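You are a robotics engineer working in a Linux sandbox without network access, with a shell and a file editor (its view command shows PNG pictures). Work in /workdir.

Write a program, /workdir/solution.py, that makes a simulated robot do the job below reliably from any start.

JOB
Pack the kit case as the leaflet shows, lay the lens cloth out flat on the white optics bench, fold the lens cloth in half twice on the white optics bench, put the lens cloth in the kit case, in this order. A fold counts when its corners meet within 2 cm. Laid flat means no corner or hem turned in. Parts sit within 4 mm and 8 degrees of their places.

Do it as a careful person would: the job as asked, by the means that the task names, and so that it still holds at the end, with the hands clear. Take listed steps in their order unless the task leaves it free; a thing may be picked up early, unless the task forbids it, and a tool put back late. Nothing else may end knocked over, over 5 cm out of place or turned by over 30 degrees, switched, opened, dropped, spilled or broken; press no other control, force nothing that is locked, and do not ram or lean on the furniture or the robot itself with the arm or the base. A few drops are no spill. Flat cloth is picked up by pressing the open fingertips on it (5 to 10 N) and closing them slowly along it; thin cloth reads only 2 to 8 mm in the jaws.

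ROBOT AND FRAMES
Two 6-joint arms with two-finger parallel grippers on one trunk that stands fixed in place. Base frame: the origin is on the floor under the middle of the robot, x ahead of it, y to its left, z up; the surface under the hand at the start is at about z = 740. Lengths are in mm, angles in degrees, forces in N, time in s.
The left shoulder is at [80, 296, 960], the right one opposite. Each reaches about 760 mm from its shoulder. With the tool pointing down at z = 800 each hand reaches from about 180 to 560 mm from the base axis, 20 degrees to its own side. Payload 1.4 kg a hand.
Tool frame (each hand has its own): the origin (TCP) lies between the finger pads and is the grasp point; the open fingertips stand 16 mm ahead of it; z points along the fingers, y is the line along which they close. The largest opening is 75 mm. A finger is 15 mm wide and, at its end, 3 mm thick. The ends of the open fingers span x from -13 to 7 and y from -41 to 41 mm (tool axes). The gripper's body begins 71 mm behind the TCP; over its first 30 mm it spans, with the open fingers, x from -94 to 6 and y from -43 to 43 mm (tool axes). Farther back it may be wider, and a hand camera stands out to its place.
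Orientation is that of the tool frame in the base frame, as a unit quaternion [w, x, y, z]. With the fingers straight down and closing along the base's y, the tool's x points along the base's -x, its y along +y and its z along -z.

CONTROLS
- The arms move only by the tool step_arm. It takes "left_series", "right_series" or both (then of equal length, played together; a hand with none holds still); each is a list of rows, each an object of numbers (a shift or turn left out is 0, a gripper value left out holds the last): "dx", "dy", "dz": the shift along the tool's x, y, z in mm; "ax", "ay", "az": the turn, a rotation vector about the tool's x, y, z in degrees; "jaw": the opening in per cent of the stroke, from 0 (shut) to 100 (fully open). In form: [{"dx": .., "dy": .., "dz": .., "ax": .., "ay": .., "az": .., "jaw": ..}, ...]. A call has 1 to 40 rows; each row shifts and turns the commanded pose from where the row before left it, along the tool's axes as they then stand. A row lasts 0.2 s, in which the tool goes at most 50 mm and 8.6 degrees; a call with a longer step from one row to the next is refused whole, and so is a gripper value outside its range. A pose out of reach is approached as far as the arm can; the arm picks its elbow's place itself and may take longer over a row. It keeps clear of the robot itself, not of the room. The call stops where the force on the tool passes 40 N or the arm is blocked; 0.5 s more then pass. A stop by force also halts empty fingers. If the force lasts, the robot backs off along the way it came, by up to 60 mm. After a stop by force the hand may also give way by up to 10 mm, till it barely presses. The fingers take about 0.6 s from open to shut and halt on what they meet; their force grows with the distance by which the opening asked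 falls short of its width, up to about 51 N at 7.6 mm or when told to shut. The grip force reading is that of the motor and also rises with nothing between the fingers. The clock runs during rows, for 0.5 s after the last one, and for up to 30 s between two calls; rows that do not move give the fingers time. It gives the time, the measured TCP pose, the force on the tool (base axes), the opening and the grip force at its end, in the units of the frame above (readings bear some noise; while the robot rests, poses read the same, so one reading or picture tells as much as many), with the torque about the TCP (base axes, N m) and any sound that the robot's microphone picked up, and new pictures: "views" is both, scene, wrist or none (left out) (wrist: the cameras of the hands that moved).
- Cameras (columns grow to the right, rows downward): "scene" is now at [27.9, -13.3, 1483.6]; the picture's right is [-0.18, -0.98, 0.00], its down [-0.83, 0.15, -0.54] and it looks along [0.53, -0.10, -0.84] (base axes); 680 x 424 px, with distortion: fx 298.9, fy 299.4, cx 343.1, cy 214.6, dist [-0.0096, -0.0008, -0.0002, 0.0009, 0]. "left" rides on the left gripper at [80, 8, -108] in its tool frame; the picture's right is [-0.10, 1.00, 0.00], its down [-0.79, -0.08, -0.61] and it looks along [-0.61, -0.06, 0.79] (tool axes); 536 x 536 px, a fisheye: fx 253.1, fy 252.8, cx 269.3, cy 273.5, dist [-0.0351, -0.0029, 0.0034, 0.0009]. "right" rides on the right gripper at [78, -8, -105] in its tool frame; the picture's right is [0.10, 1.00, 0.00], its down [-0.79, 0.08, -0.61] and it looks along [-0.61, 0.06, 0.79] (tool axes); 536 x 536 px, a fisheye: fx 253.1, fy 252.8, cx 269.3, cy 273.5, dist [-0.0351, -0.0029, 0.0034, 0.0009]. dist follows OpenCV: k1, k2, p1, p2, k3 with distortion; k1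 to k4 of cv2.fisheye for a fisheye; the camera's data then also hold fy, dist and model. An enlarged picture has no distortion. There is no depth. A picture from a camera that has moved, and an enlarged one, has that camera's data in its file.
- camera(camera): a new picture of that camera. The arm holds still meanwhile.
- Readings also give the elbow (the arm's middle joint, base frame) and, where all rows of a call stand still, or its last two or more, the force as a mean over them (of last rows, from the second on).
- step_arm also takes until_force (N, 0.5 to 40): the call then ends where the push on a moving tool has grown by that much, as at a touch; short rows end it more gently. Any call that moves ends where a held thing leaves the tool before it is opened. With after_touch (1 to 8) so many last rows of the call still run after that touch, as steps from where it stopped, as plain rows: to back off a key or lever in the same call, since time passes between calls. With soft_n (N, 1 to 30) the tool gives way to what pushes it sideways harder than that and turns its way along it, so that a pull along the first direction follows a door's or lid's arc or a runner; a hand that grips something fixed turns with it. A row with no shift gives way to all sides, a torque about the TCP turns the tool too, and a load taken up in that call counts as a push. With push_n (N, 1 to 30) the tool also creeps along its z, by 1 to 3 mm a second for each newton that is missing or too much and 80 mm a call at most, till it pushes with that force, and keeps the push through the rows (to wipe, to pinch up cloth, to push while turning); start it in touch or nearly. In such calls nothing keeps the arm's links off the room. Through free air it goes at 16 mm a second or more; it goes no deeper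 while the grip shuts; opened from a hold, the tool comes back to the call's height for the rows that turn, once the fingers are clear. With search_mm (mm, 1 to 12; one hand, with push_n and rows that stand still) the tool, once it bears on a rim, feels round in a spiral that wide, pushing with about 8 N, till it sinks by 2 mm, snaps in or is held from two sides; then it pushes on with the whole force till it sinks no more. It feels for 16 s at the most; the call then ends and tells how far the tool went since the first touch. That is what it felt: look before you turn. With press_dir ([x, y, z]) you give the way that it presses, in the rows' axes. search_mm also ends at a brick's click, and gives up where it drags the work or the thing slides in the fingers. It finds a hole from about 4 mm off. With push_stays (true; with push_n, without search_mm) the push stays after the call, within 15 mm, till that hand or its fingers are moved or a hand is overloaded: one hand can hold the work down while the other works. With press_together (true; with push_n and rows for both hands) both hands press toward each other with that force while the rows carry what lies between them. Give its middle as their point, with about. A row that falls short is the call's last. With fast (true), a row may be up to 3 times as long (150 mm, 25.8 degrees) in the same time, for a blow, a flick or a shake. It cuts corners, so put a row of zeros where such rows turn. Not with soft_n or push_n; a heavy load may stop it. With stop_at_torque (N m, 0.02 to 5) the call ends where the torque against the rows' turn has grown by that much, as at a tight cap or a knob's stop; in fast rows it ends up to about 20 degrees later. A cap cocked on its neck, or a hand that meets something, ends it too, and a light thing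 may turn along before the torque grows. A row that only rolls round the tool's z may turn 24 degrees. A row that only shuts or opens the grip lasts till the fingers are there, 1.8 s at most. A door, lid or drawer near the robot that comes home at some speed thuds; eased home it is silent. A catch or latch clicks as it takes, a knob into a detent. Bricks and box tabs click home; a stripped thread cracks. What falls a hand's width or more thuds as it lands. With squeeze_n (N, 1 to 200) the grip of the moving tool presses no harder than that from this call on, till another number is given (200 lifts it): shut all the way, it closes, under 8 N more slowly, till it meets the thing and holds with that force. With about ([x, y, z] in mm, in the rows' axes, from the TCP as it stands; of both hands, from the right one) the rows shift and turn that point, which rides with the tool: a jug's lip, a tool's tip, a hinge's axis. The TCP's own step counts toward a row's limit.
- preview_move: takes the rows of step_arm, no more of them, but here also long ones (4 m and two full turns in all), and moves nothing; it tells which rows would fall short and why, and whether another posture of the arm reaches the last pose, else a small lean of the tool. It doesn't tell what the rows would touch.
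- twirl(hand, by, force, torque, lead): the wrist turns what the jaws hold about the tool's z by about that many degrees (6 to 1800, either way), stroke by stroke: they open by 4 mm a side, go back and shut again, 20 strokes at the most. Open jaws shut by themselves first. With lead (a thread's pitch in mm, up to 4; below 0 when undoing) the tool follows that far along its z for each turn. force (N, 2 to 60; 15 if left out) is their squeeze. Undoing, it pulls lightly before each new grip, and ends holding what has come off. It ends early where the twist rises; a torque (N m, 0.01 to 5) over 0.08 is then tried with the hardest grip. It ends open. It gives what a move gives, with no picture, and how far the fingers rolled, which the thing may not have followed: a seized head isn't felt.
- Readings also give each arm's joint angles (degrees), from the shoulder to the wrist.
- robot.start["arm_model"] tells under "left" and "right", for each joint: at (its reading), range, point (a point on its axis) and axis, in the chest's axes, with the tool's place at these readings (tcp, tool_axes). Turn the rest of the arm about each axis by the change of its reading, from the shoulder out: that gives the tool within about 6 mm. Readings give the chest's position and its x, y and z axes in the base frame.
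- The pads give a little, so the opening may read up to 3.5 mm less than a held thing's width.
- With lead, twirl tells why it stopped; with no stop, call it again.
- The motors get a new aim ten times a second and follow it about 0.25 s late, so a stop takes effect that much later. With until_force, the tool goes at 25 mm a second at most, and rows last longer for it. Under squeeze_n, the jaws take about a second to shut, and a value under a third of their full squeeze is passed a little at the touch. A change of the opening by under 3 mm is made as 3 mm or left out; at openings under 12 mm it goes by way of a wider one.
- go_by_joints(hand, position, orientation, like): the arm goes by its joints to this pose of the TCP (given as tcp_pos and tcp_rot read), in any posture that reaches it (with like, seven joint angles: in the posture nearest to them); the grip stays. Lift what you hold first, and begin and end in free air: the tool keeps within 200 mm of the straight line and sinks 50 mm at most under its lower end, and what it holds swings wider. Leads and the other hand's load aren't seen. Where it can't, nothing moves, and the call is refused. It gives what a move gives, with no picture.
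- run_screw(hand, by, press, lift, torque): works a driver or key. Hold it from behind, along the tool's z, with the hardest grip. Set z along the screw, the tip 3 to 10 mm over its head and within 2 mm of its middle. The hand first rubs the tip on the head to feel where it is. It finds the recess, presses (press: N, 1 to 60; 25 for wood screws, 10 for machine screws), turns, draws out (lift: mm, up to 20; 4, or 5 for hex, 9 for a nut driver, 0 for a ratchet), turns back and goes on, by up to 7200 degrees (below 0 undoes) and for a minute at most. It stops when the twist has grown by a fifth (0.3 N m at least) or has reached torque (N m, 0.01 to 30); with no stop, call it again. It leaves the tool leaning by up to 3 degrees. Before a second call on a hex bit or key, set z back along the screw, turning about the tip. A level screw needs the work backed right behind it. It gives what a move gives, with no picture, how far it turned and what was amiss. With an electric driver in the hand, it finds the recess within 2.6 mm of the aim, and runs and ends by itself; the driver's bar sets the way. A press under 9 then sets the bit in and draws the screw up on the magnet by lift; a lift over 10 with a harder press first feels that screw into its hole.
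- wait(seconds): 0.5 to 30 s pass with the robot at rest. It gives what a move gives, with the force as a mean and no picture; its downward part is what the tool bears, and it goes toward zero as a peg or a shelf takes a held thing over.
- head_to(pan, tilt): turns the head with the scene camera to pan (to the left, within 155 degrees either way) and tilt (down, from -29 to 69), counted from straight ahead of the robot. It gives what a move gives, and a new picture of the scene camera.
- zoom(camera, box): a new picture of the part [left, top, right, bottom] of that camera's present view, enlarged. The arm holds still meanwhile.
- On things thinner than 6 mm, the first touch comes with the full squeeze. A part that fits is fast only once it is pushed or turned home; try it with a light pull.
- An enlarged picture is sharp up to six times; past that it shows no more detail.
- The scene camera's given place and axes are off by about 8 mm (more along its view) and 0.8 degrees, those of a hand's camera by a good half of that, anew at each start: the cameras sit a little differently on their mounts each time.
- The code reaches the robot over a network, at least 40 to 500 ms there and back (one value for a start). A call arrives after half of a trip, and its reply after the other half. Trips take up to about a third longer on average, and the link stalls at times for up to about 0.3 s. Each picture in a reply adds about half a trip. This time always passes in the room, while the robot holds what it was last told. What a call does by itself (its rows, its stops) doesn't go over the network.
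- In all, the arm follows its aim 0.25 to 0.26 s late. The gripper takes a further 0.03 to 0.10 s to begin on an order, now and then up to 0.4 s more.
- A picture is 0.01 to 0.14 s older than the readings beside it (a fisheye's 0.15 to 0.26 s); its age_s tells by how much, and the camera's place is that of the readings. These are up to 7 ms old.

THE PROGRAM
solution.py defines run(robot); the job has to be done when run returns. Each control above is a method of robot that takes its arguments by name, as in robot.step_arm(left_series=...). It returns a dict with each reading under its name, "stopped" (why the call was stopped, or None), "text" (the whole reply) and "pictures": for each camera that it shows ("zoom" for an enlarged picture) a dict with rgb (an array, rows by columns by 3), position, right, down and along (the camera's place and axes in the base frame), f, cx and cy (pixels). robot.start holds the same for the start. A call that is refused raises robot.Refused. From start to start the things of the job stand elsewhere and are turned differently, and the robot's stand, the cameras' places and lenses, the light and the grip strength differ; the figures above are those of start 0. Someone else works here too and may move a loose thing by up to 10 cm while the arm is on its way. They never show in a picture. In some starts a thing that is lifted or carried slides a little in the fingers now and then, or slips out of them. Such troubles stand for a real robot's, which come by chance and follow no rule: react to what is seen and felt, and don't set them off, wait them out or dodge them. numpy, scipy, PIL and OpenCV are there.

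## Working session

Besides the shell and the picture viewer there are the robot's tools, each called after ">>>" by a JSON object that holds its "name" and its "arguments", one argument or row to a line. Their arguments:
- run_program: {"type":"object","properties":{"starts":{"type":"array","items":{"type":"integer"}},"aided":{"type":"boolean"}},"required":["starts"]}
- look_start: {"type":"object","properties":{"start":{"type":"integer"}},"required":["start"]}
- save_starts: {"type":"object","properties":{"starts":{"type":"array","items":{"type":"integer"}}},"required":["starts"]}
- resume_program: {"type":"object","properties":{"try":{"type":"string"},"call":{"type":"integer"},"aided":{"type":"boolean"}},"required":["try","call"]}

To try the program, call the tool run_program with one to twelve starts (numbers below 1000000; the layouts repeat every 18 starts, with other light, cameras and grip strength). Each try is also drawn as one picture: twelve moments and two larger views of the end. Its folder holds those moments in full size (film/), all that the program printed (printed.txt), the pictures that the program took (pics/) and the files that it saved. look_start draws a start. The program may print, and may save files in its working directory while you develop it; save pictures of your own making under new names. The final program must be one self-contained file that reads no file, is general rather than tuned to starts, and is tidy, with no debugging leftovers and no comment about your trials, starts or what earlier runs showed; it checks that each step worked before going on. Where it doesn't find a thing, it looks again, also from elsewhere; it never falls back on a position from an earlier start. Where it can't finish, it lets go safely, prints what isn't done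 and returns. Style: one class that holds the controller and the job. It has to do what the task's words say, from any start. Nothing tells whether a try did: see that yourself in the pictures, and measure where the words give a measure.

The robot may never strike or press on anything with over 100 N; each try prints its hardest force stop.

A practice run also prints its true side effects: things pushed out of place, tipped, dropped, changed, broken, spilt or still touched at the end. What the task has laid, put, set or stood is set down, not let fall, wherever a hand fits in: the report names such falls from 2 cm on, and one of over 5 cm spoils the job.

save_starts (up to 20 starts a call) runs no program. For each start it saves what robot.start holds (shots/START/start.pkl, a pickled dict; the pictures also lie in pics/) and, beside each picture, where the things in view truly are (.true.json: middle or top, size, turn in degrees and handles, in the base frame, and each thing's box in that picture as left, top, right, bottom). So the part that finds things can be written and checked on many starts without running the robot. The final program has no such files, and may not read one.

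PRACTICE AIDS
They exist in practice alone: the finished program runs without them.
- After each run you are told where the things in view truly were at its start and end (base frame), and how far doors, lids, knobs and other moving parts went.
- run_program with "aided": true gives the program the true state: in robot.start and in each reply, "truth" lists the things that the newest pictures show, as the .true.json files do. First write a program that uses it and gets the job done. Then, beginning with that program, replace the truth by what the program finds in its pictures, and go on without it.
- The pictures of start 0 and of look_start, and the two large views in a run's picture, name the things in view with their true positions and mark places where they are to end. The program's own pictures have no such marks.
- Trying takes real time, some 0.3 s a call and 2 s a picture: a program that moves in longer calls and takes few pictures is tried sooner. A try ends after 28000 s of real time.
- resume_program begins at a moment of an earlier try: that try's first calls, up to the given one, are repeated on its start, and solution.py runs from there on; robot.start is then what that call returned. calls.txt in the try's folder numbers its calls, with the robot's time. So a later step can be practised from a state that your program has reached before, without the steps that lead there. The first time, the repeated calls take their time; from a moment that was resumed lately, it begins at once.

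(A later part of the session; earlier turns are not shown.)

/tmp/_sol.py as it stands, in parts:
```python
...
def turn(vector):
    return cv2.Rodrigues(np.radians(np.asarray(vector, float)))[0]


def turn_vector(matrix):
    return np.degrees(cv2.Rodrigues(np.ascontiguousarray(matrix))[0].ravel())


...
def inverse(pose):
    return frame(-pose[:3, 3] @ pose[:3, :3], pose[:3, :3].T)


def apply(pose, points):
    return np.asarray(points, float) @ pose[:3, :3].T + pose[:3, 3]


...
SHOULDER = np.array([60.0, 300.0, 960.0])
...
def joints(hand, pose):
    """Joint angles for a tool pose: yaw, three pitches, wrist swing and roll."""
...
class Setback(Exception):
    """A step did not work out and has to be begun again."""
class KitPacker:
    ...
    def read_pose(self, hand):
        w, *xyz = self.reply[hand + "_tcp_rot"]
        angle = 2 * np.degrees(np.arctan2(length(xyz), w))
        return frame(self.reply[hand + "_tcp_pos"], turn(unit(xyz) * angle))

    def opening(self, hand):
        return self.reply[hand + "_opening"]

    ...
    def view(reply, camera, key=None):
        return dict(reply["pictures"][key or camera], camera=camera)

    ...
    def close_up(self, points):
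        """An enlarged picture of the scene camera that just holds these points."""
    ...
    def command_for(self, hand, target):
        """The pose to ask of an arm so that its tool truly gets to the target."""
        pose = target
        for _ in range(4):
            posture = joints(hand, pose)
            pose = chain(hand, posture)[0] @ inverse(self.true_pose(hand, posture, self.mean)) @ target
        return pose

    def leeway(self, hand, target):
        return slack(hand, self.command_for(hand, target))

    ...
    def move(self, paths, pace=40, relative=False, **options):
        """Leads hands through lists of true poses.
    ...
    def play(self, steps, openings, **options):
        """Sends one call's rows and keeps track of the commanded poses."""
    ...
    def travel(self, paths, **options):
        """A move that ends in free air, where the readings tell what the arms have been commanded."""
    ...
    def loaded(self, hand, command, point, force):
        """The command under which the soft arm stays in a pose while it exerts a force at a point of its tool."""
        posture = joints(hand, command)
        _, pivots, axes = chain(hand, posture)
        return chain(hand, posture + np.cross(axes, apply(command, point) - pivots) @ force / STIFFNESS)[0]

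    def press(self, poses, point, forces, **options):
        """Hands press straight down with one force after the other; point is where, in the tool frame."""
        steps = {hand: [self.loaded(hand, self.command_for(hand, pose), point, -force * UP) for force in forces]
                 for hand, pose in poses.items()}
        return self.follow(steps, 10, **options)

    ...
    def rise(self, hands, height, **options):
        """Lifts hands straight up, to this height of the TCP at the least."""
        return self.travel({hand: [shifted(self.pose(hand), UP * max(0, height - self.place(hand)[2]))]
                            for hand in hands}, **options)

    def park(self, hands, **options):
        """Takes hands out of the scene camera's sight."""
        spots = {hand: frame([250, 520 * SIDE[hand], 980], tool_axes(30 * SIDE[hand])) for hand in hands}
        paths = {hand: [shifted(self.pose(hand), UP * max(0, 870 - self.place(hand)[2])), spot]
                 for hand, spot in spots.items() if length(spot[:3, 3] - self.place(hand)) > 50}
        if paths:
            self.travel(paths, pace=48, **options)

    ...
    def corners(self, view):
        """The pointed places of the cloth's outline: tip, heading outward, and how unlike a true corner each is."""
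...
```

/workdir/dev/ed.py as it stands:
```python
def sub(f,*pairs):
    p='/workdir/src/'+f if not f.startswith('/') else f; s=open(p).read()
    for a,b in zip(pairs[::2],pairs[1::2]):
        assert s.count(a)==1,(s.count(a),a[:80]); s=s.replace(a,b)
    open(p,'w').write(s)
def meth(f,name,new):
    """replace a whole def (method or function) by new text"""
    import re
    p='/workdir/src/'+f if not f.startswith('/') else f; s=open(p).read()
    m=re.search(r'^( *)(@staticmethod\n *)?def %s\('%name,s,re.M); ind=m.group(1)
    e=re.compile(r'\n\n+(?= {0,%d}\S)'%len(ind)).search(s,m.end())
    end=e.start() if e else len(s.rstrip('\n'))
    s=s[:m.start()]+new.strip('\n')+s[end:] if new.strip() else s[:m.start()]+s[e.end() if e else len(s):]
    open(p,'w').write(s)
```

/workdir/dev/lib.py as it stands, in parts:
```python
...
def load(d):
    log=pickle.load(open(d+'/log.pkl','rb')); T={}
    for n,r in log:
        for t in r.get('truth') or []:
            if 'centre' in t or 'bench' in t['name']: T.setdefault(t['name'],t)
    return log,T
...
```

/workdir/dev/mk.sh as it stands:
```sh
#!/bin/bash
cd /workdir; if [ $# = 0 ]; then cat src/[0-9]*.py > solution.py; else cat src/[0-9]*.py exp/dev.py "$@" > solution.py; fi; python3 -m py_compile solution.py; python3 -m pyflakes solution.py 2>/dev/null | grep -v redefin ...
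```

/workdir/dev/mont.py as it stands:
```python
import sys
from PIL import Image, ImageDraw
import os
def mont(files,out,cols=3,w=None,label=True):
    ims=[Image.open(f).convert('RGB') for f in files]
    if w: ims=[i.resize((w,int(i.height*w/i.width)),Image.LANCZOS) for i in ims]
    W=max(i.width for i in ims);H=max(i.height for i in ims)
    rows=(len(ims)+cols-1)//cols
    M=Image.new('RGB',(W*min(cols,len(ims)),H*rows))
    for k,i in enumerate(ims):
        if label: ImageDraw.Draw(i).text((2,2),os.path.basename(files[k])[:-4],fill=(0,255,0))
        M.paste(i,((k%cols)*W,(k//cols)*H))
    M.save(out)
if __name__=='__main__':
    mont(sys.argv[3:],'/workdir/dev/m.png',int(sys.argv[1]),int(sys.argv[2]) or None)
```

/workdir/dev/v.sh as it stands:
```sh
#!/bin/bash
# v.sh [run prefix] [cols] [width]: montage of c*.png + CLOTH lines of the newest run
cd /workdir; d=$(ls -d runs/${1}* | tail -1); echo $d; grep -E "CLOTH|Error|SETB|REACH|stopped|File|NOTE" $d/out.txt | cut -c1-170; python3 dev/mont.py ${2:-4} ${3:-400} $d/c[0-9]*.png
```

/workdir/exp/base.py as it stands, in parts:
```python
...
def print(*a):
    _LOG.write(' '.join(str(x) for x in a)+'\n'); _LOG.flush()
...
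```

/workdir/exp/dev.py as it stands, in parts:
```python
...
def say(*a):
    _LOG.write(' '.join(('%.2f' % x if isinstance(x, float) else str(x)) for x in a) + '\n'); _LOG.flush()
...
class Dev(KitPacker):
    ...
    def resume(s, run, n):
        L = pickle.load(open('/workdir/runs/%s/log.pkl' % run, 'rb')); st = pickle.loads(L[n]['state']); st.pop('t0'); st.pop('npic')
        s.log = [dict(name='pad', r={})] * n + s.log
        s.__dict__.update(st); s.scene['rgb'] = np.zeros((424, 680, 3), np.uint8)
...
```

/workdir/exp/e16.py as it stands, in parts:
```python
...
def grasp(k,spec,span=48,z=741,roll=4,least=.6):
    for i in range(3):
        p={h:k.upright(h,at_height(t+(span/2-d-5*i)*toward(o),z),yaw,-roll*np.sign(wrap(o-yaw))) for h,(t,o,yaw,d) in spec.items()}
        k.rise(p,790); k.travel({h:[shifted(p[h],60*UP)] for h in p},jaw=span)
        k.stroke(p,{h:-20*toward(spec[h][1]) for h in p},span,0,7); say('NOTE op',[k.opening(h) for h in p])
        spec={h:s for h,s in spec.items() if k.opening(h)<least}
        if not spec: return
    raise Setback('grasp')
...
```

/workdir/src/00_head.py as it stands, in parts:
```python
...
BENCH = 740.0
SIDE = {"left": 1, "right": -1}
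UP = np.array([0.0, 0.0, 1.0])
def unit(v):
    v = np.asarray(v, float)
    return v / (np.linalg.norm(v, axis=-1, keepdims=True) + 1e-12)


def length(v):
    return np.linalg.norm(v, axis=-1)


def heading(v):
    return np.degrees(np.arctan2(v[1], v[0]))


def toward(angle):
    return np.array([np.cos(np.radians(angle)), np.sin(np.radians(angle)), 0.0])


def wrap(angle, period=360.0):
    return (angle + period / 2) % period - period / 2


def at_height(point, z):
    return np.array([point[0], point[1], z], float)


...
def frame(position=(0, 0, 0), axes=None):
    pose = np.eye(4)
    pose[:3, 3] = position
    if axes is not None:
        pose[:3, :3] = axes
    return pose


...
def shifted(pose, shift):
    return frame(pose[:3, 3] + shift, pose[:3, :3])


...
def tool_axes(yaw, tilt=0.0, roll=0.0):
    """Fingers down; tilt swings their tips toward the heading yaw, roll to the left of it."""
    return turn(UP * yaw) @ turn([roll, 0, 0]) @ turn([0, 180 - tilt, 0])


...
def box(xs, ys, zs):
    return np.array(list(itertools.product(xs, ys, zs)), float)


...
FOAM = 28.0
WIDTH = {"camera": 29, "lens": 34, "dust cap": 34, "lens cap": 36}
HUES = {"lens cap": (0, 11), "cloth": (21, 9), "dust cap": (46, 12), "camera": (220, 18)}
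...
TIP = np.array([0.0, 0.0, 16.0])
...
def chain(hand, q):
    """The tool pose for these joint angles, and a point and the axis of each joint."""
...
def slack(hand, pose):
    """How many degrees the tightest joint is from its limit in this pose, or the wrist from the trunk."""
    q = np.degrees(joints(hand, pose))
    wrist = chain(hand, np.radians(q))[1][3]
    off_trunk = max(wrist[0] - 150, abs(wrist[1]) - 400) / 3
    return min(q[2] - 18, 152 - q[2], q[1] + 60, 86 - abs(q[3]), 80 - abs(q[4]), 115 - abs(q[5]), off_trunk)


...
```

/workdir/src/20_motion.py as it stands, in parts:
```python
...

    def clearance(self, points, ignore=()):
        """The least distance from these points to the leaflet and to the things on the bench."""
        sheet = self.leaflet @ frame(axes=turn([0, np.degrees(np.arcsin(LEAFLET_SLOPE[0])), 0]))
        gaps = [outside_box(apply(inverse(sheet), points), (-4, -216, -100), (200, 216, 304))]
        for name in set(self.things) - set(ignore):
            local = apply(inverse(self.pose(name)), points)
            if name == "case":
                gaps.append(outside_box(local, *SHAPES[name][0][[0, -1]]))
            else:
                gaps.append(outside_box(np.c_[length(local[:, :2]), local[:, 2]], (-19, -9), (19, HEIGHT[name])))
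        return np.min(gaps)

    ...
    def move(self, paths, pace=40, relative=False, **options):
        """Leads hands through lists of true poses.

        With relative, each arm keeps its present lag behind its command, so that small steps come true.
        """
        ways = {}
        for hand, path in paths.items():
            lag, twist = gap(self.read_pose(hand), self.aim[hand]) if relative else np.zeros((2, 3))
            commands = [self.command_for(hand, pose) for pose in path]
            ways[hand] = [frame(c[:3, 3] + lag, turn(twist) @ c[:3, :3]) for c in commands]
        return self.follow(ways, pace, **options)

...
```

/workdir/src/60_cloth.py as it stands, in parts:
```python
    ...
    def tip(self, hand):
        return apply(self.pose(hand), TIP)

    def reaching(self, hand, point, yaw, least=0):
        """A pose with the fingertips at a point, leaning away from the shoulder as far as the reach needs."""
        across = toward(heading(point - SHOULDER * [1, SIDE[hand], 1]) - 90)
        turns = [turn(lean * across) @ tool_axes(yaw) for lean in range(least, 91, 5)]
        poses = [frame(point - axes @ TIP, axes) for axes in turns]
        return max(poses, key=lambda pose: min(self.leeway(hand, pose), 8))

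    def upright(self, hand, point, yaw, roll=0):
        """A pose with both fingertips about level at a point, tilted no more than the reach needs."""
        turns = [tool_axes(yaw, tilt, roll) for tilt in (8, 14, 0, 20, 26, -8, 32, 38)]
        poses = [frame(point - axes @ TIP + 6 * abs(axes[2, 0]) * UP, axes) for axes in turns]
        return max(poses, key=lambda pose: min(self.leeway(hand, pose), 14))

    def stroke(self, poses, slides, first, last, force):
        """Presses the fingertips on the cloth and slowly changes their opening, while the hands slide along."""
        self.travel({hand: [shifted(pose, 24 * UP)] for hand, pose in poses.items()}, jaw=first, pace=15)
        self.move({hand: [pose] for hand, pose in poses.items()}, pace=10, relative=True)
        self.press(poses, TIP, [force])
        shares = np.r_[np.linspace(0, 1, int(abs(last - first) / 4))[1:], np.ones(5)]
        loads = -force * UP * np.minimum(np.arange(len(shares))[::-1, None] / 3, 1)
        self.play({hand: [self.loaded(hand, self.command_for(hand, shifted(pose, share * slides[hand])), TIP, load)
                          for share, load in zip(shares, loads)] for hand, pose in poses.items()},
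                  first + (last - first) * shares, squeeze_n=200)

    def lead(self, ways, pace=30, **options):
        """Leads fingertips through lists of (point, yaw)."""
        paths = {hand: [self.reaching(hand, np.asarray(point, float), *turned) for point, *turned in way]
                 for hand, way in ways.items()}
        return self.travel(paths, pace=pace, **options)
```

View /workdir/dev/m.png

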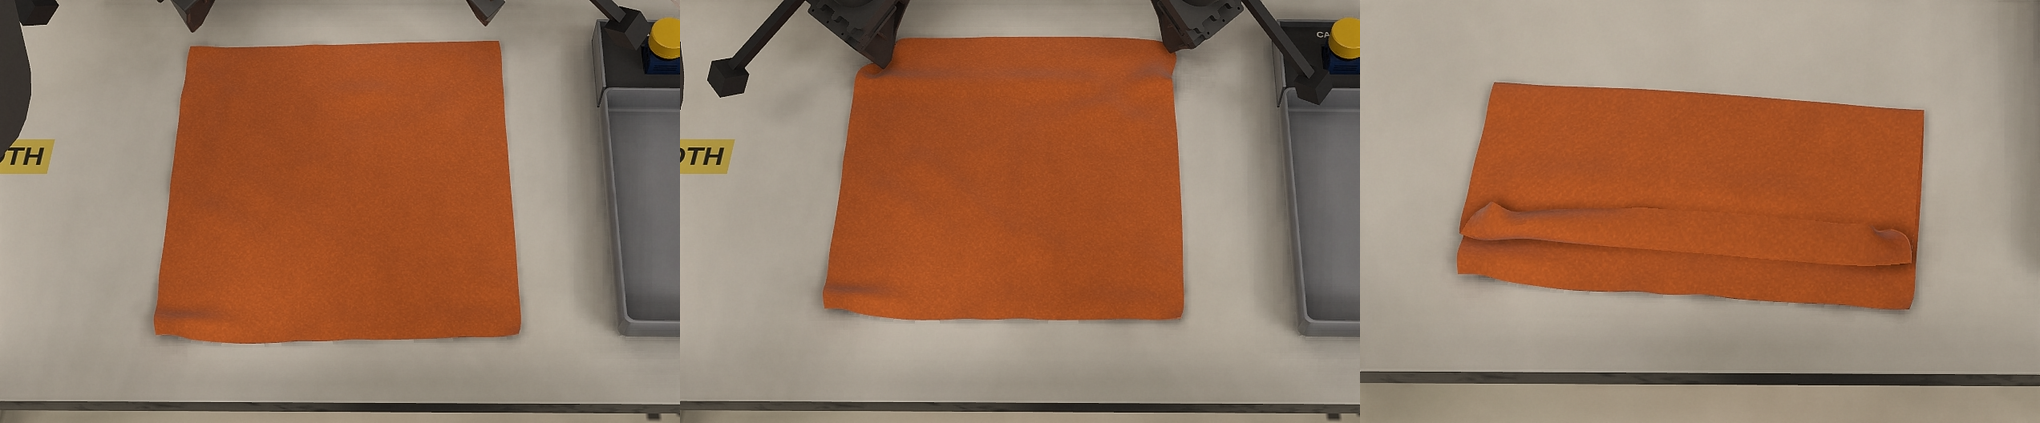

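```bash
cd /workdir; cat > /tmp/e.py <<'E'
exec(open('dev/ed.py').read())
meth('60_cloth.py','upright','''
    def pinch_poses(self, hand, grasp):
        """The poses of a hand while it shuts on an edge: the inner finger rests on the cloth, the outer on the bench."""
        point, out, yaw, depth, thickness = grasp

        def pose(opening, tilt):
            roll = min(np.degrees(np.arctan2(thickness + 1.5, opening)), 22) * np.sign(wrap(yaw - out))
            axes = tool_axes(yaw, tilt, roll)
            middle = at_height(point, BENCH + thickness / 2) + (0.4 * opening + 0.1 * SPAN - depth) * toward(out)
            return frame(middle - axes @ TIP + 6 * abs(axes[2, 0]) * UP, axes)

        tilt = max((8, 14, 0, 20, 26, -8, 32, 38), key=lambda t: min(self.leeway(hand, pose(SPAN, t)), self.leeway(hand, pose(0, t)), 10))
        return [pose(opening, tilt) for opening in CLOSING]
''')
meth('60_cloth.py','stroke','''
    def pinch(self, grasps, force=7):
        """Presses the open fingertips on edges of the cloth and closes them slowly."""
        ways = {hand: self.pinch_poses(hand, grasp) for hand, grasp in grasps.items()}
        self.rise(ways, BENCH + 60)
        self.travel({hand: [shifted(way[0], 60 * UP), shifted(way[0], 24 * UP)] for hand, way in ways.items()}, jaw=SPAN)
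        self.move({hand: way[:1] for hand, way in ways.items()}, pace=10, relative=True)
        self.press({hand: way[0] for hand, way in ways.items()}, TIP, [force])
        loads = -force * UP * np.minimum(np.arange(len(CLOSING))[::-1, None] / 3, 1)
        self.play({hand: [self.loaded(hand, self.command_for(hand, pose), TIP, load) for pose, load in zip(way, loads)]
                   for hand, way in ways.items()}, CLOSING, squeeze_n=200)

    def let_go(self, outs):
        """Opens the fingers so that only the outer one moves, and brushes the edge outward with the inner one."""
        self.play({hand: [shifted(self.aim[hand], shift * toward(out) + lift * UP)
                          for shift, lift in ((4, 0), (10, 0), (16, 0), (24, 0), (32, 0), (40, 3), (44, 20), (44, 45))]
                   for hand, out in outs.items()}, (0, 12, 24, 36))
''')
sub('00_head.py','WIDTH = {','SPAN = 48\nCLOSING = np.r_[np.arange(SPAN, 0, -4), np.zeros(6)]\nWIDTH = {')
E
python3 /tmp/e.py
cat >> exp/dev.py <<'E'
def _wf(s, v, tag=''):
    im = cv2.resize(v['rgb'][..., ::-1], (680, 680))[20:444].copy(); s.npic += 1; cv2.putText(im, '%d %s' % (len(s.log) - 1, tag), (5, 42), 0, 1.2, (255, 120, 0), 2); cv2.imwrite('c%02d.png' % s.npic, im)
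Dev.wf = _wf
E
cat > exp/e17.py <<'E'
L,R='left','right'; Y=70; X=310
def quad(k):
    cs=k.corners(k.close_up([X+150,Y,740]+box((-210,200),(-220,200),(0,))))
    return [max(cs,key=lambda c:c.tip@d).tip for d in ([1,1,0],[1,-1,0],[-1,1,0],[-1,-1,0])]
def grasp(k,spec):
    for i in range(3):
        k.pinch({h:(t,o,y,d+4*i,th) for h,(t,o,y,d,th) in spec.items()}); say('NOTE op',[k.opening(h) for h in spec])
        for h in spec: k.w(h,'op %.1f'%k.opening(h),90)
        spec={h:s for h,s in spec.items() if k.opening(h)<.6}
        if not spec: return
    raise Setback('grasp')
def fold1(k):
    q=quad(k); a=heading(q[0]-q[1])-90; grasp(k,{h:(t,a+45*SIDE[h],a-45*SIDE[h],27,2) for h,t in zip(SIDE,q)}); q=quad(k)
    b=heading(q[2]-q[3])-90; back={h:toward(b+135*SIDE[h]) for h in SIDE}; near=dict(zip(SIDE,q[2:])); st={h:k.tip(h) for h in SIDE}
    way=lambda *w:{h:[(at_height(st[h]+s*(near[h]-12*back[h]-st[h]),740+z),b-yaw*SIDE[h]) for s,z,yaw in w] for h in SIDE}
    r=k.lead(way((.12,70,55),(.35,135,75),(.55,150,95)),pace=20,views='wrist'); k.wf(k.view(r,L),'top')
    r=k.lead(way((.8,110,110),(1,50,120)),pace=15,rest=1,views='wrist')
    for h in SIDE:
        v=k.view(r,h); k.wf(v,'pre'); c=min(k.corners(v),key=lambda c:length(c.tip-near[h])+5*c.flaw); say('NOTE moved',h,c.tip-near[h],c.flaw)
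        if length(c.tip-near[h])<45: near[h]=c.tip
    r=k.lead(way((1.02,25,120),(1,9,120)),pace=10,views='wrist'); k.wf(k.view(r,L),'down')
    k.let_go({h:heading(back[h]) for h in SIDE}); k.park(SIDE); k.cl('fold1',[X+75,Y,740],150)
def fold2(k):
    q=quad(k); m=(q[0]+q[2])/2; g=(q[1]+q[3])/2; along=unit(m-g); a=heading(along)-90
    grasp(k,{L:(m,a+90,a,30,4)}); st=k.tip(L)
    way=lambda *w:{L:[(at_height(st+s*(g+14*along-st),740+z),a) for s,z in w]}
    r=k.lead(way((.12,70),(.35,135),(.55,150)),pace=20,views='wrist'); k.wf(k.view(r,L),'top')
    r=k.lead(way((.8,110),(1,55)),pace=15,views='wrist'); k.wf(k.view(r,L),'pre'); k.cl('pre',[X+75,Y,740],150)
    r=k.lead(way((1.02,30),(1,16)),pace=15,views='wrist'); k.wf(k.view(r,L),'down')
    k.let_go({L:a-90}); k.park(SIDE); k.cl('fold2',[X+75,Y-75,740],100)
def main(k):
    k.resume('020_start4',247); fold1(k); fold2(k)
E
dev/mk.sh exp/e17.py
```

```text
(no output)
```

>>> {"name": "resume_program", "arguments": {
  "try": "020_start4",
  "call": 247,
  "aided": true
}}

```text
start 4: the program ran to its end; ended at 496 s after 22 calls; force stops 0; side effects: lens cloth is still touched; picture: runs/022_start4/film.png
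truly, at the start (base frame, mm): vision camera middle [477.0, -101.0, 765.0], turned 147.0 degrees; camera lens middle [536.0, 35.0, 765.0], turned -97.0 degrees; dust cap middle [482.0, 60.0, 748.0], turned -76.0 degrees; lens cap middle [574.0, -24.0, 748.0], turned 88.0 degrees; lens cloth middle [486.0, 295.0, 760.0], its own corners [[434.0, 344.0, 741.0], [494.0, 303.0, 741.0], [594.0, 205.0, 741.0], [458.0, 271.0, 774.0]], 19% lying open; white optics bench top [555.0, 70.0, 740.0], turned -90.0 degrees; kit case top [410.0, -255.0, 744.0], turned -90.0 degrees; kit case middle [448.0, -255.0, 757.0], turned -90.0 degrees
truly, at the end (base frame, mm): vision camera middle [559.0, -207.0, 769.0], turned 89.0 degrees; camera lens middle [557.0, -313.0, 769.0], turned -128.0 degrees; dust cap middle [559.0, -207.0, 798.0], turned -106.0 degrees; lens cap middle [558.0, -313.0, 797.0], turned 53.0 degrees; lens cloth middle [453.0, 83.0, 742.0], its own corners [[576.0, 214.0, 741.0], [592.0, -52.0, 743.0], [311.0, -65.0, 747.0], [306.0, 220.0, 754.0]], 97% lying open; white optics bench top [555.0, 70.0, 740.0], turned -90.0 degrees; kit case top [412.0, -258.0, 744.0], turned -91.0 degrees; leaflet middle [749.0, 117.0, 873.0], turned -90.0 degrees; kit case middle [450.0, -258.0, 757.0], turned -91.0 degrees
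EXC
```

```bash
cd /workdir; dev/v.sh 022 5 380
```

```text
runs/022_start4
NOTE op [0.0, 0.0]
NOTE op [0.0, 0.0]
NOTE op [0.0, 0.0]
  File "solution.py", line 1263, in run
  File "solution.py", line 1313, in main
  File "solution.py", line 1294, in fold1
  File "solution.py", line 1292, in grasp
```

View /workdir/dev/m.png

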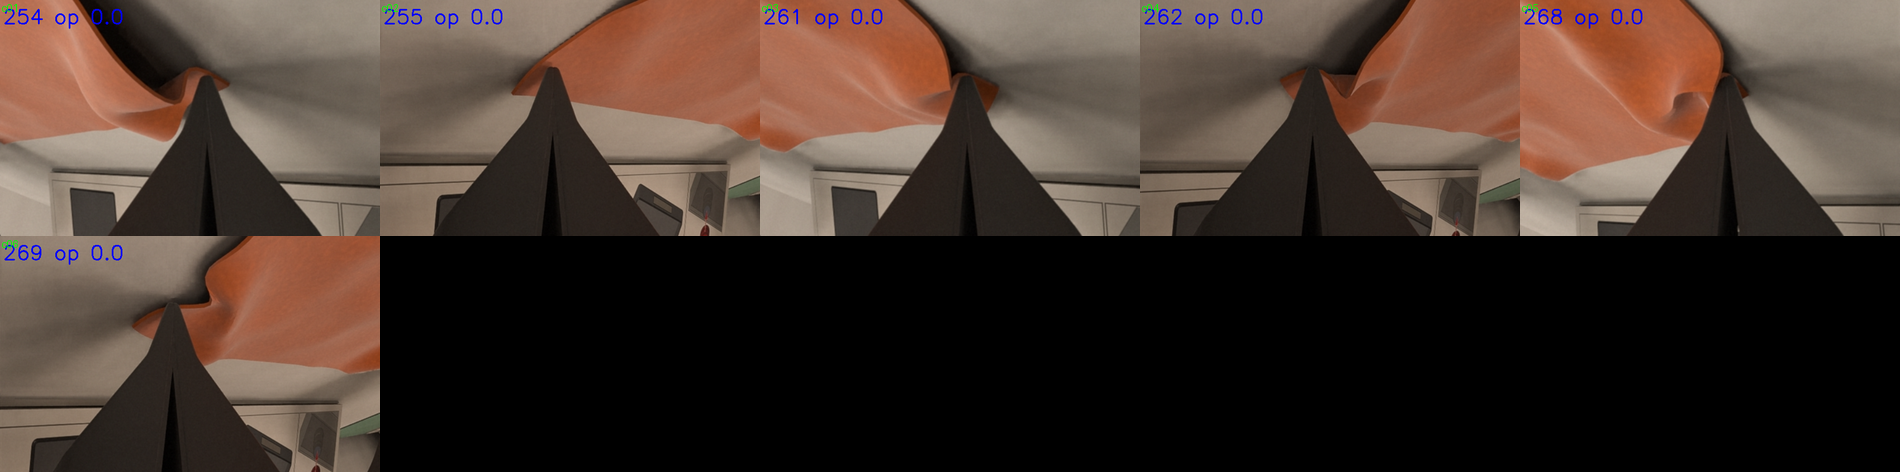

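```bash
cd /workdir
cat > /tmp/e.py <<'E'
exec(open('dev/ed.py').read())
meth('60_cloth.py','pinch_poses','''
    def upright(self, hand, point, yaw, roll=0):
        """A pose with the fingertips side by side at a point, tilted and turned no more than the reach needs."""
        options = sorted(itertools.product(range(0, 43, 6), (0, 10, -10, 20, -20)), key=lambda o: o[0] + 0.7 * abs(o[1]))
        turns = [tool_axes(yaw + swing, tilt, roll) for tilt, swing in options]
        return self.first_in_reach(hand, [frame(point - axes @ TIP + 6 * abs(axes[2, 0]) * UP, axes) for axes in turns])

    def first_in_reach(self, hand, poses):
        fit = (pose for pose in poses if slack(hand, pose) > -19 and self.leeway(hand, pose) > 7)
        return next(itertools.chain(fit, [max(poses, key=lambda pose: slack(hand, pose))]))

    def pinch_poses(self, hand, grasp):
        """The poses of a hand while it shuts on an edge: the inner finger rests on the cloth, the outer on the bench."""
        point, out, yaw, depth, thickness, span = grasp
        on_edge = depth < span
        middle = at_height(point, BENCH + thickness / 2) + (span / 2 - depth) * toward(out)
        pose = self.upright(hand, middle, yaw, 3.5 * on_edge * np.sign(wrap(yaw - out)))
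        return [shifted(pose, -0.4 * on_edge * span * (1 - share) * toward(out)) for share in CLOSING]
''')
sub('60_cloth.py','''        return max(poses, key=lambda pose: min(self.leeway(hand, pose), 8))''','''        return self.first_in_reach(hand, poses)''',
'jaw=SPAN)','jaw=span)','CLOSING, squeeze','span * CLOSING, squeeze','        self.rise(ways, BENCH + 60)\n','        span = max(grasp[-1] for grasp in grasps.values())\n        self.rise(ways, BENCH + 60)\n')
sub('00_head.py','SPAN = 48\nCLOSING = np.r_[np.arange(SPAN, 0, -4), np.zeros(6)]','CLOSING = np.r_[np.linspace(1, 0, 13), np.zeros(5)]')
E
python3 /tmp/e.py
cat > exp/e17.py <<'E'
L,R='left','right'; Y=70; X=285; EDGE=269
def quad(k):
    cs=k.corners(k.close_up([X+150,Y+30,740]+box((-210,200),(-240,240),(0,))))
    return [max(cs,key=lambda c:c.tip@d).tip for d in ([1,1,0],[1,-1,0],[-1,1,0],[-1,-1,0])]
def grasp(k,spec,span=48):
    for i in range(3):
        k.pinch({h:(t,o,y,d+4*i,th,span) for h,(t,o,y,d,th) in spec.items()}); say('NOTE op',[k.opening(h) for h in spec])
        for h in spec: k.w(h,'op %.1f'%k.opening(h),90)
        spec={h:s for h,s in spec.items() if k.opening(h)<.6}
        if not spec: return
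    raise Setback('grasp')
def both(k,*way,y=Y,**kw): return k.lead({h:[([x,y+SIDE[h]*w/2,z],SIDE[h]*yaw) for x,z,w,yaw in way] for h in SIDE},**kw)
def near(k):
    q=quad(k); a=heading(q[2]-q[3])-90; grasp(k,{h:(t,a+135*SIDE[h],a-135*SIDE[h],25,2) for h,t in zip(SIDE,q[2:])})
def lay(k):
    near(k); both(k,(380,900,262,-110),(380,1045,268,-90),(EDGE-30,1045,270,-90),(EDGE-30,990,270,-90),rest=2); k.cl('hang',[300,Y,850],200)
    both(k,(EDGE+60,950,272,-85),(X+240,790,274,-60),pace=20)
    k.travel({h:[k.upright(h,np.array([X+285,Y+137*SIDE[h],747]),-45*SIDE[h])] for h in SIDE},pace=15)
    k.let_go({h:45*SIDE[h] for h in SIDE}); k.park(SIDE); k.cl('laid',[X+150,Y,740],190)
def fold1(k):
    near(k); both(k,(255,760,274,-125),pace=12); q=quad(k); k.cl('drawn',[X+120,Y,740],190)
    b=heading(q[0]-q[1])-90; out={h:toward(b+45*SIDE[h]) for h in SIDE}; far=dict(zip(SIDE,q)); st={h:k.tip(h) for h in SIDE}
    way=lambda *w:{h:[(at_height(st[h]+s*(far[h]-12*out[h]-st[h]),740+z),b-yaw*SIDE[h]) for s,z,yaw in w] for h in SIDE}
    r=k.lead(way((.12,70,120),(.35,135,105),(.55,150,85),(.8,110,65),(1,50,50)),pace=20,rest=1,views='wrist')
    for h in SIDE:
        v=k.view(r,h); k.wf(v,'pre'); c=min(k.corners(v),key=lambda c:length(c.tip-far[h])+5*c.flaw); say('NOTE moved',h,c.tip-far[h],c.flaw)
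        if length(c.tip-far[h])<45: far[h]=c.tip
    r=k.lead(way((1.02,25,45),(1,9,45)),pace=10,views='wrist'); k.wf(k.view(r,L),'down')
    k.let_go({h:heading(out[h]) for h in SIDE}); k.park(SIDE); k.cl('fold1',[460,Y,740],150)
def fold2(k):
    q=quad(k); m=(q[0]+q[2])/2; g=(q[1]+q[3])/2; along=unit(m-g); a=heading(along)-90
    grasp(k,{L:(m,a+90,a,32,4)}); k.lead({L:[(k.tip(L)+90*along+12*UP,a)]},pace=15); st=k.tip(L); q=quad(k); g=(q[1]+q[3])/2
    way=lambda *w:{L:[(at_height(st+s*(g+14*along-st),740+z),a) for s,z in w]}
    r=k.lead(way((.12,70),(.35,135),(.55,150),(.8,110),(1,55)),pace=20,views='wrist'); k.wf(k.view(r,L),'pre'); k.cl('pre',[460,Y+60,740],150)
    r=k.lead(way((1.02,30),(1,16)),pace=15,views='wrist'); k.wf(k.view(r,L),'down')
    k.let_go({L:a-90}); k.park(SIDE); k.cl('fold2',[460,Y+20,740],100)
def main(k):
    k.resume('020_start4',247); k.park(SIDE); lay(k); fold1(k); fold2(k)
E
dev/mk.sh exp/e17.py
```

```text
(no output)
```

>>> {"name": "resume_program", "arguments": {
  "try": "020_start4",
  "call": 247,
  "aided": true
}}

```text
start 4: the program ran to its end; ended at 494 s after 15 calls; force stops 0; side effects: none; picture: runs/023_start4/film.png
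truly, at the start (base frame, mm): vision camera middle [477.0, -101.0, 765.0], turned 147.0 degrees; camera lens middle [536.0, 35.0, 765.0], turned -97.0 degrees; dust cap middle [482.0, 60.0, 748.0], turned -76.0 degrees; lens cap middle [574.0, -24.0, 748.0], turned 88.0 degrees; lens cloth middle [486.0, 295.0, 760.0], its own corners [[434.0, 344.0, 741.0], [494.0, 303.0, 741.0], [594.0, 205.0, 741.0], [458.0, 271.0, 774.0]], 19% lying open; white optics bench top [555.0, 70.0, 740.0], turned -90.0 degrees; kit case top [410.0, -255.0, 744.0], turned -90.0 degrees; kit case middle [448.0, -255.0, 757.0], turned -90.0 degrees
truly, at the end (base frame, mm): vision camera middle [559.0, -207.0, 769.0], turned 89.0 degrees; camera lens middle [557.0, -313.0, 769.0], turned -128.0 degrees; dust cap middle [559.0, -207.0, 798.0], turned -106.0 degrees; lens cap middle [558.0, -313.0, 797.0], turned 53.0 degrees; lens cloth middle [425.0, 82.0, 741.0], its own corners [[278.0, 227.0, 741.0], [280.0, -66.0, 741.0], [571.0, -61.0, 750.0], [562.0, 219.0, 750.0]], 100% lying open; white optics bench top [555.0, 70.0, 740.0], turned -90.0 degrees; kit case top [412.0, -258.0, 744.0], turned -91.0 degrees; kit case middle [450.0, -258.0, 757.0], turned -91.0 degrees; leaflet middle [749.0, 117.0, 873.0], turned -90.0 degrees
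EXC
```

```bash
cd /workdir; dev/v.sh 023 5 380
```

```text
runs/023_start4
NOTE op [1.8, 1.8]
CLOTH 258 hang [[222, 220, 723], [239, -69, 710], [237, -70, 995], [226, 192, 996]] 0.10 1002.00 sides [290. 285. 262. 274.] 
261 t493/60 l [592.1 230.3 764.6] yaw -45 tilt 6 F [-2  0  1] op 35.8  REACH  
261 t493/60 r [595.2 -99.  767.7] yaw 45 tilt 18 F [-5 -2  0] op 35.5  REACH  
262 t494/61 l [587.8 231.  778.4] yaw -45 tilt 5 F [ 1 -1 -1] op 35.8  REACH  
262 t494/61 r [600.3 -97.6 806.2] yaw 45 tilt 19 F [-4 -1  0] op 35.5  REACH  
  File "solution.py", line 1268, in run
  File "solution.py", line 1324, in main
  File "solution.py", line 1305, in lay
  File "solution.py", line 766, in park
  File "solution.py", line 733, in travel
    raise Setback("the move was stopped: " + reply["stopped"])
<run_path>.Setback: the move was stopped: out of reach
```

View /workdir/dev/m.png

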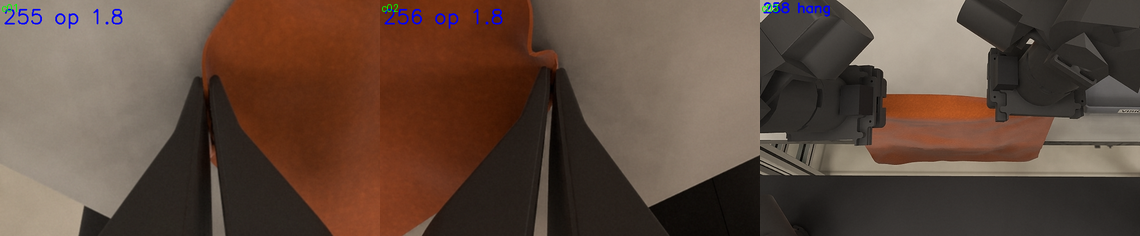

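```bash
cd /workdir; cat > /tmp/e.py <<'E'
exec(open('dev/ed.py').read())
meth('60_cloth.py','reaching','')
meth('60_cloth.py','first_in_reach','')
sub('20_motion.py','''    def clearance(self''','''    def first_in_reach(self, hand, poses, margin):
        return next((pose for pose in poses if slack(hand, pose) > -19 and self.leeway(hand, pose) > margin), None)

    def leaning(self, hand, pose, margin=0):
        """The pose, leant about the fingertips away from the shoulder as far as the reach needs."""
        tip = apply(pose, TIP)
        across = toward(heading(tip - SHOULDER * [1, SIDE[hand], 1]) - 90)
        leant = (frame(tip, turn(lean * across) @ pose[:3, :3]) @ frame(-TIP) for lean in range(0, 91, 3))
        reached = self.first_in_reach(hand, leant, margin)
        return pose if reached is None else reached

    def clearance(self''','commands = [self.command_for(hand, pose) for pose in path]','commands = [self.command_for(hand, self.leaning(hand, pose)) for pose in path]')
sub('60_cloth.py','for axes in turns])\n','for axes in turns], 7)\n')
meth('60_cloth.py','let_go','''
    def let_go(self, outs):
        """Opens the fingers so that only the outer one moves, and brushes the edge outward with the inner one."""
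        steps = {}
        for hand, out in outs.items():
            lag = self.aim[hand][:3, 3] - self.read_pose(hand)[:3, 3]
            poses = [shifted(self.pose(hand), lag + shift * toward(out) + lift * UP)
                     for shift, lift in ((2, 0), (8, 0), (14, 0), (20, 0), (27, 0), (34, 2), (38, 12), (38, 28), (34, 45))]
            steps[hand] = [self.command_for(hand, self.leaning(hand, pose)) for pose in poses]
        self.play(steps, (0, 12, 24, 36))
''')
meth('60_cloth.py','lead','''
    def lead(self, ways, pace=30, **options):
        """Leads fingertips through lists of (point, yaw)."""
        paths = {hand: [self.leaning(hand, frame(point, tool_axes(yaw)) @ frame(-TIP), 7) for point, yaw in way]
                 for hand, way in ways.items()}
        return self.travel(paths, pace=pace, **options)
''')
sub('/workdir/exp/e17.py',"k.resume('020_start4',247); k.park(SIDE); lay(k);","k.resume('023_start4',260); k.let_go({h:45*SIDE[h] for h in SIDE}); k.park(SIDE); k.cl('laid',[X+150,Y,740],190);")
E
python3 /tmp/e.py; dev/mk.sh exp/e17.py
```

```text
(no output)
```

>>> {"name": "resume_program", "arguments": {
  "try": "023_start4",
  "call": 260,
  "aided": true
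}}

```text
start 4: the program ran to its end; ended at 509 s after 12 calls; force stops 0; side effects: lens cloth is still touched; picture: runs/024_start4/film.png
truly, at the start (base frame, mm): vision camera middle [477.0, -101.0, 765.0], turned 147.0 degrees; camera lens middle [536.0, 35.0, 765.0], turned -97.0 degrees; dust cap middle [482.0, 60.0, 748.0], turned -76.0 degrees; lens cap middle [574.0, -24.0, 748.0], turned 88.0 degrees; lens cloth middle [486.0, 295.0, 760.0], its own corners [[434.0, 344.0, 741.0], [494.0, 303.0, 741.0], [594.0, 205.0, 741.0], [458.0, 271.0, 774.0]], 19% lying open; white optics bench top [555.0, 70.0, 740.0], turned -90.0 degrees; kit case top [410.0, -255.0, 744.0], turned -90.0 degrees; kit case middle [448.0, -255.0, 757.0], turned -90.0 degrees
truly, at the end (base frame, mm): vision camera middle [559.0, -207.0, 769.0], turned 89.0 degrees; camera lens middle [557.0, -313.0, 769.0], turned -128.0 degrees; dust cap middle [559.0, -207.0, 798.0], turned -106.0 degrees; lens cap middle [558.0, -313.0, 797.0], turned 53.0 degrees; lens cloth middle [424.0, 82.0, 741.0], its own corners [[278.0, 228.0, 741.0], [279.0, -66.0, 741.0], [569.0, -60.0, 751.0], [564.0, 222.0, 751.0]], 100% lying open; white optics bench top [555.0, 70.0, 740.0], turned -90.0 degrees; kit case top [412.0, -258.0, 744.0], turned -91.0 degrees; kit case middle [450.0, -258.0, 757.0], turned -91.0 degrees
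EXC
```

```bash
cd /workdir; dev/v.sh 024 5 380
```

```text
runs/024_start4
CLOTH 263 laid [[288, 216, 741], [289, -78, 741], [579, -72, 751], [574, 210, 751]] 1.00 751.00 sides [294. 290. 282. 286.] 
268 t507/14 l [293.7 216.5 756.2] yaw -136 tilt 3 F [0 0 6] op 47.7  REACH  
268 t507/14 r [293.3 -73.9 757.2] yaw -225 tilt 3 F [1 0 4] op 47.4  REACH  
269 t508/15 l [293.9 216.6 756.2] yaw -136 tilt 3 F [0 0 8] op 47.7 squee=200 REACH  
269 t508/15 r [293.3 -73.9 757.2] yaw -225 tilt 3 F [0 1 3] op 47.5 squee=200 REACH  
NOTE op [47.7, 47.5]
272 t509/19 l [293.9 216.7 756.2] yaw -136 tilt 3 F [0 0 8] op 47.7  REACH  
272 t509/19 r [293.3 -73.9 757.2] yaw -225 tilt 3 F [1 0 3] op 47.5  REACH  
  File "solution.py", line 1272, in run
  File "solution.py", line 1328, in main
  File "solution.py", line 1311, in fold1
  File "solution.py", line 1302, in both
  File "solution.py", line 1225, in lead
  File "solution.py", line 744, in travel
    raise Setback("the move was stopped: " + reply["stopped"])
<run_path>.Setback: the move was stopped: out of reach
```

View /workdir/dev/m.png

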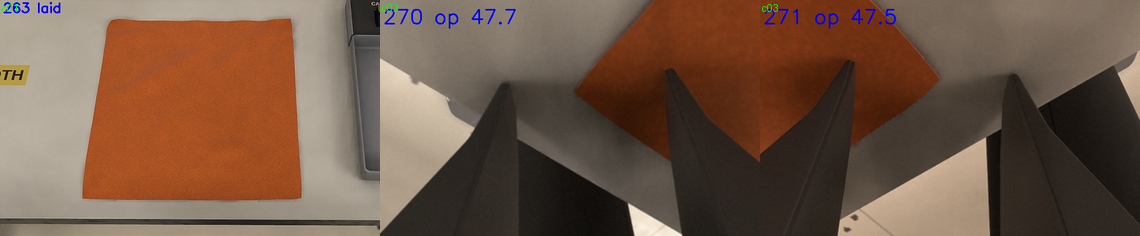

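```bash
cd /workdir; python3 -c "
import pickle
L=pickle.load(open('runs/024_start4/log.pkl','rb'))
for n in (267,268,269,272): print(n, [l for l in L[n]['r']['text'].split('\n') if 'reach' in l or 'angles' in l]); print(L[n]['args']['left_series'][:2])
"
```

```text
267 ['left_joint angles: [28.2, 12.7, 0.0, 151.8, 11.6, 88.2, -106.3]', 'right_joint angles: [57.3, 27.8, 0.0, 125.4, 20.2, 90.3, -77.1]']
[{'dx': 0.1192, 'dy': -0.4475, 'dz': 8.0174, 'ax': -0.231, 'ay': 0.0279, 'az': 0.1628}, {'dx': 0.114, 'dy': -0.4801, 'dz': 8.0156, 'ax': -0.231, 'ay': 0.0279, 'az': 0.1628}]
268 ['left_joint angles: [28.6, 13.2, 0.0, 151.4, 12.4, 88.2, -106.0]', 'right_joint angles: [57.0, 27.8, 0.0, 125.5, 20.3, 90.1, -77.2]', "right hand out of reach, approached as far as the arm can: row 2 (row 2: the arm would meet the robot's body; short by 9.0 mm and 2.0 degrees)"]
[{'dx': -4.2431, 'dy': -6.5746, 'dz': 2.8952, 'ax': 1.4991, 'ay': -1.1629, 'az': -0.3687}, {'dx': -4.1396, 'dy': -6.5225, 'dz': 3.1516, 'ax': 1.4991, 'ay': -1.1629, 'az': -0.3687}]
269 ['left_joint angles: [28.5, 13.2, 0.0, 151.4, 12.3, 88.2, -105.9]', "left hand out of reach, approached as far as the arm can: row 1 (row 1: the arm would meet the robot's body; short by 12.0 mm and 3.0 degrees)", 'right_joint angles: [57.0, 27.8, 0.0, 125.5, 20.3, 90.1, -77.2]', "right hand out of reach, approached as far as the arm can: row 1 (row 1: the arm would meet the robot's body; short by 22.0 mm and 4.0 degrees)"]
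[{'dx': -6.3516, 'dy': -12.6412, 'dz': 5.2155, 'ax': 2.9982, 'ay': -2.3258, 'az': -0.7373, 'jaw': 64.0}, {'dx': 0.0052, 'dy': 1.5571, 'dz': 0.0923, 'ax': 0.0109, 'ay': 0.0005, 'az': 0.0004, 'jaw': 58.666666666666664}]
272 ['left_joint angles: [28.5, 13.2, 0.0, 151.4, 12.3, 88.2, -105.9]', "left hand out of reach, approached as far as the arm can: row 1 (row 1: the arm would meet the robot's body; short by 11.0 mm and 3.0 degrees)", 'right_joint angles: [57.0, 27.8, 0.0, 125.5, 20.3, 90.1, -77.2]', "right hand out of reach, approached as far as the arm can: row 1 (row 1: the arm would meet the robot's body; short by 12.0 mm and 3.0 degrees)"]
[{'dx': -8.7934, 'dy': -4.801, 'dz': -5.2641, 'ax': 1.065, 'ay': 0.0601, 'az': -2.7713}, {'dx': -8.5432, 'dy': -5.3174, 'dz': -5.1791, 'ax': 1.065, 'ay': 0.0601, 'az': -2.7713}]
```

```bash
cd /workdir; cat > exp/e18.py <<'E'
def rows(a, poses):
    poses=[a]+poses; ch=[inverse(p)@q for p,q in zip(poses,poses[1:])]
    return [dict(zip(("dx","dy","dz","ax","ay","az"),np.r_[c[:3,3],turn_vector(c[:3,:3])].round(3).tolist())) for c in ch]
def main(k):
    k.park(SIDE); import re
    def test(tag,P):
        r=k.robot.preview_move(**{h+'_series':rows(k.aim[h],p) for h,p in P.items()}); t=r['text']
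        m=re.search(r'row (\d+): ([^;]*)',t)
        if not m: say('NOTE',tag,'ok'); return
        i=int(m.group(1))-1; say('NOTE',tag,i,m.group(2)[-16:],*[(p[i][:3,3].round().tolist(),np.degrees(joints(h,p[i]))[:3].round().tolist()) for h,p in P.items()])
    for h in ('right','left'):
        for r,z in ((230,760),(330,760),(450,760),(330,1000)):
            s=SIDE[h]; test((h[0],r,z),{h:[frame(at_height(SHOULDER*[1,s,1]+(r-44.5)*toward(-s*a),z),tool_axes(-s*a)) for a in range(10,90,2)]})
    for x in (240,290,450):
        for yaw in (0,-45,-90,-130):
            test((x,yaw),{h:[frame([x,SIDE[h]*w/2,760],tool_axes(SIDE[h]*y)) for w,y in [(600,yaw/2)]+[(w,yaw) for w in range(400,60,-10)]] for h in SIDE})
    for x in (240,290):
        test((x,'shift'),{h:[frame([x,y+SIDE[h]*w/2,760],tool_axes(SIDE[h]*yw)) for w,yw,y in [(600,-60,0)]+[(285,-125,y) for y in range(0,140,5)]] for h in SIDE})
E
dev/mk.sh exp/e18.py
```

```text
(no output)
```

>>> {"name": "run_program", "arguments": {
  "starts": [4]
}}

```text
start 4: the program ran to its end; ended at 8 s after 23 calls; force stops 0; side effects: none; picture: runs/025_start4/film.png
truly, at the start (base frame, mm): vision camera middle [477.0, -101.0, 765.0], turned 147.0 degrees; camera lens middle [536.0, 35.0, 765.0], turned -97.0 degrees; dust cap middle [482.0, 60.0, 748.0], turned -76.0 degrees; lens cap middle [574.0, -24.0, 748.0], turned 88.0 degrees; lens cloth middle [486.0, 295.0, 760.0], its own corners [[434.0, 344.0, 741.0], [494.0, 303.0, 741.0], [594.0, 205.0, 741.0], [458.0, 271.0, 774.0]], 19% lying open; white optics bench top [555.0, 70.0, 740.0], turned -90.0 degrees; kit case top [410.0, -255.0, 744.0], turned -90.0 degrees; kit case middle [448.0, -255.0, 757.0], turned -90.0 degrees
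truly, at the end (base frame, mm): vision camera middle [477.0, -101.0, 765.0], turned 147.0 degrees; camera lens middle [536.0, 35.0, 765.0], turned -97.0 degrees; dust cap middle [482.0, 60.0, 748.0], turned -76.0 degrees; lens cap middle [574.0, -24.0, 748.0], turned 88.0 degrees; lens cloth middle [486.0, 295.0, 760.0], its own corners [[434.0, 344.0, 741.0], [494.0, 303.0, 741.0], [594.0, 205.0, 741.0], [458.0, 271.0, 774.0]], 19% lying open; white optics bench top [555.0, 70.0, 740.0], turned -90.0 degrees; kit case top [410.0, -255.0, 744.0], turned -90.0 degrees; kit case middle [448.0, -255.0, 757.0], turned -90.0 degrees
```

```bash
cd /workdir; cat runs/025_start4/out.txt | cut -c1-200 | sed 's/\.0//g'
```

```text
1 t3/1 l [248.5 517.  980.2] yaw 30 tilt 6 F [-1 -2 -1] op 75    
1 t3/1 r [ 250.1 -514.3  979.1] yaw -30 tilt 6 F [-2  1 -1] op 75    
NOTE ('r', 230, 760) 15 the robot's body ([202, -181, 760], [40, 16, 131])
NOTE ('r', 330, 760) 24 the robot's body ([211, -58, 760], [58, 32, 106])
NOTE ('r', 450, 760) 29 the robot's body ([212, 76, 760], [68, 52, 66])
NOTE ('r', 330, 1000) ok
NOTE ('l', 230, 760) 15 the robot's body ([202, 181, 760], [-40, 16, 131])
NOTE ('l', 330, 760) 24 the robot's body ([211, 58, 760], [-58, 32, 106])
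NOTE ('l', 450, 760) 29 the robot's body ([212, -76, 760], [-68, 52, 66])
NOTE ('l', 330, 1000) ok
NOTE (240, 0) ok
NOTE (240, -45) 18 et the other arm ([240, 115, 760], [-46, 27, 113]) ([240, -115, 760], [46, 27, 113])
NOTE (240, -90) ok
NOTE (240, -130) 1 the robot's body ([240, 200, 760], [-42, 12, 138]) ([240, -200, 760], [42, 12, 138])
NOTE (290, 0) ok
NOTE (290, -45) 19 et the other arm ([290, 110, 760], [-40, 34, 102]) ([290, -110, 760], [40, 34, 102])
NOTE (290, -90) ok
NOTE (290, -130) ok
NOTE (450, 0) ok
NOTE (450, -45) ok
NOTE (450, -90) ok
NOTE (450, -130) 20 et the other arm ([450, 105, 760], [-32, 48, 75]) ([450, -105, 760], [32, 48, 75])
NOTE (240, 'shift') 1 the robot's body ([240, 142, 760], [-51, 19, 127]) ([240, -142, 760], [51, 19, 127])
NOTE (290, 'shift') ok
```

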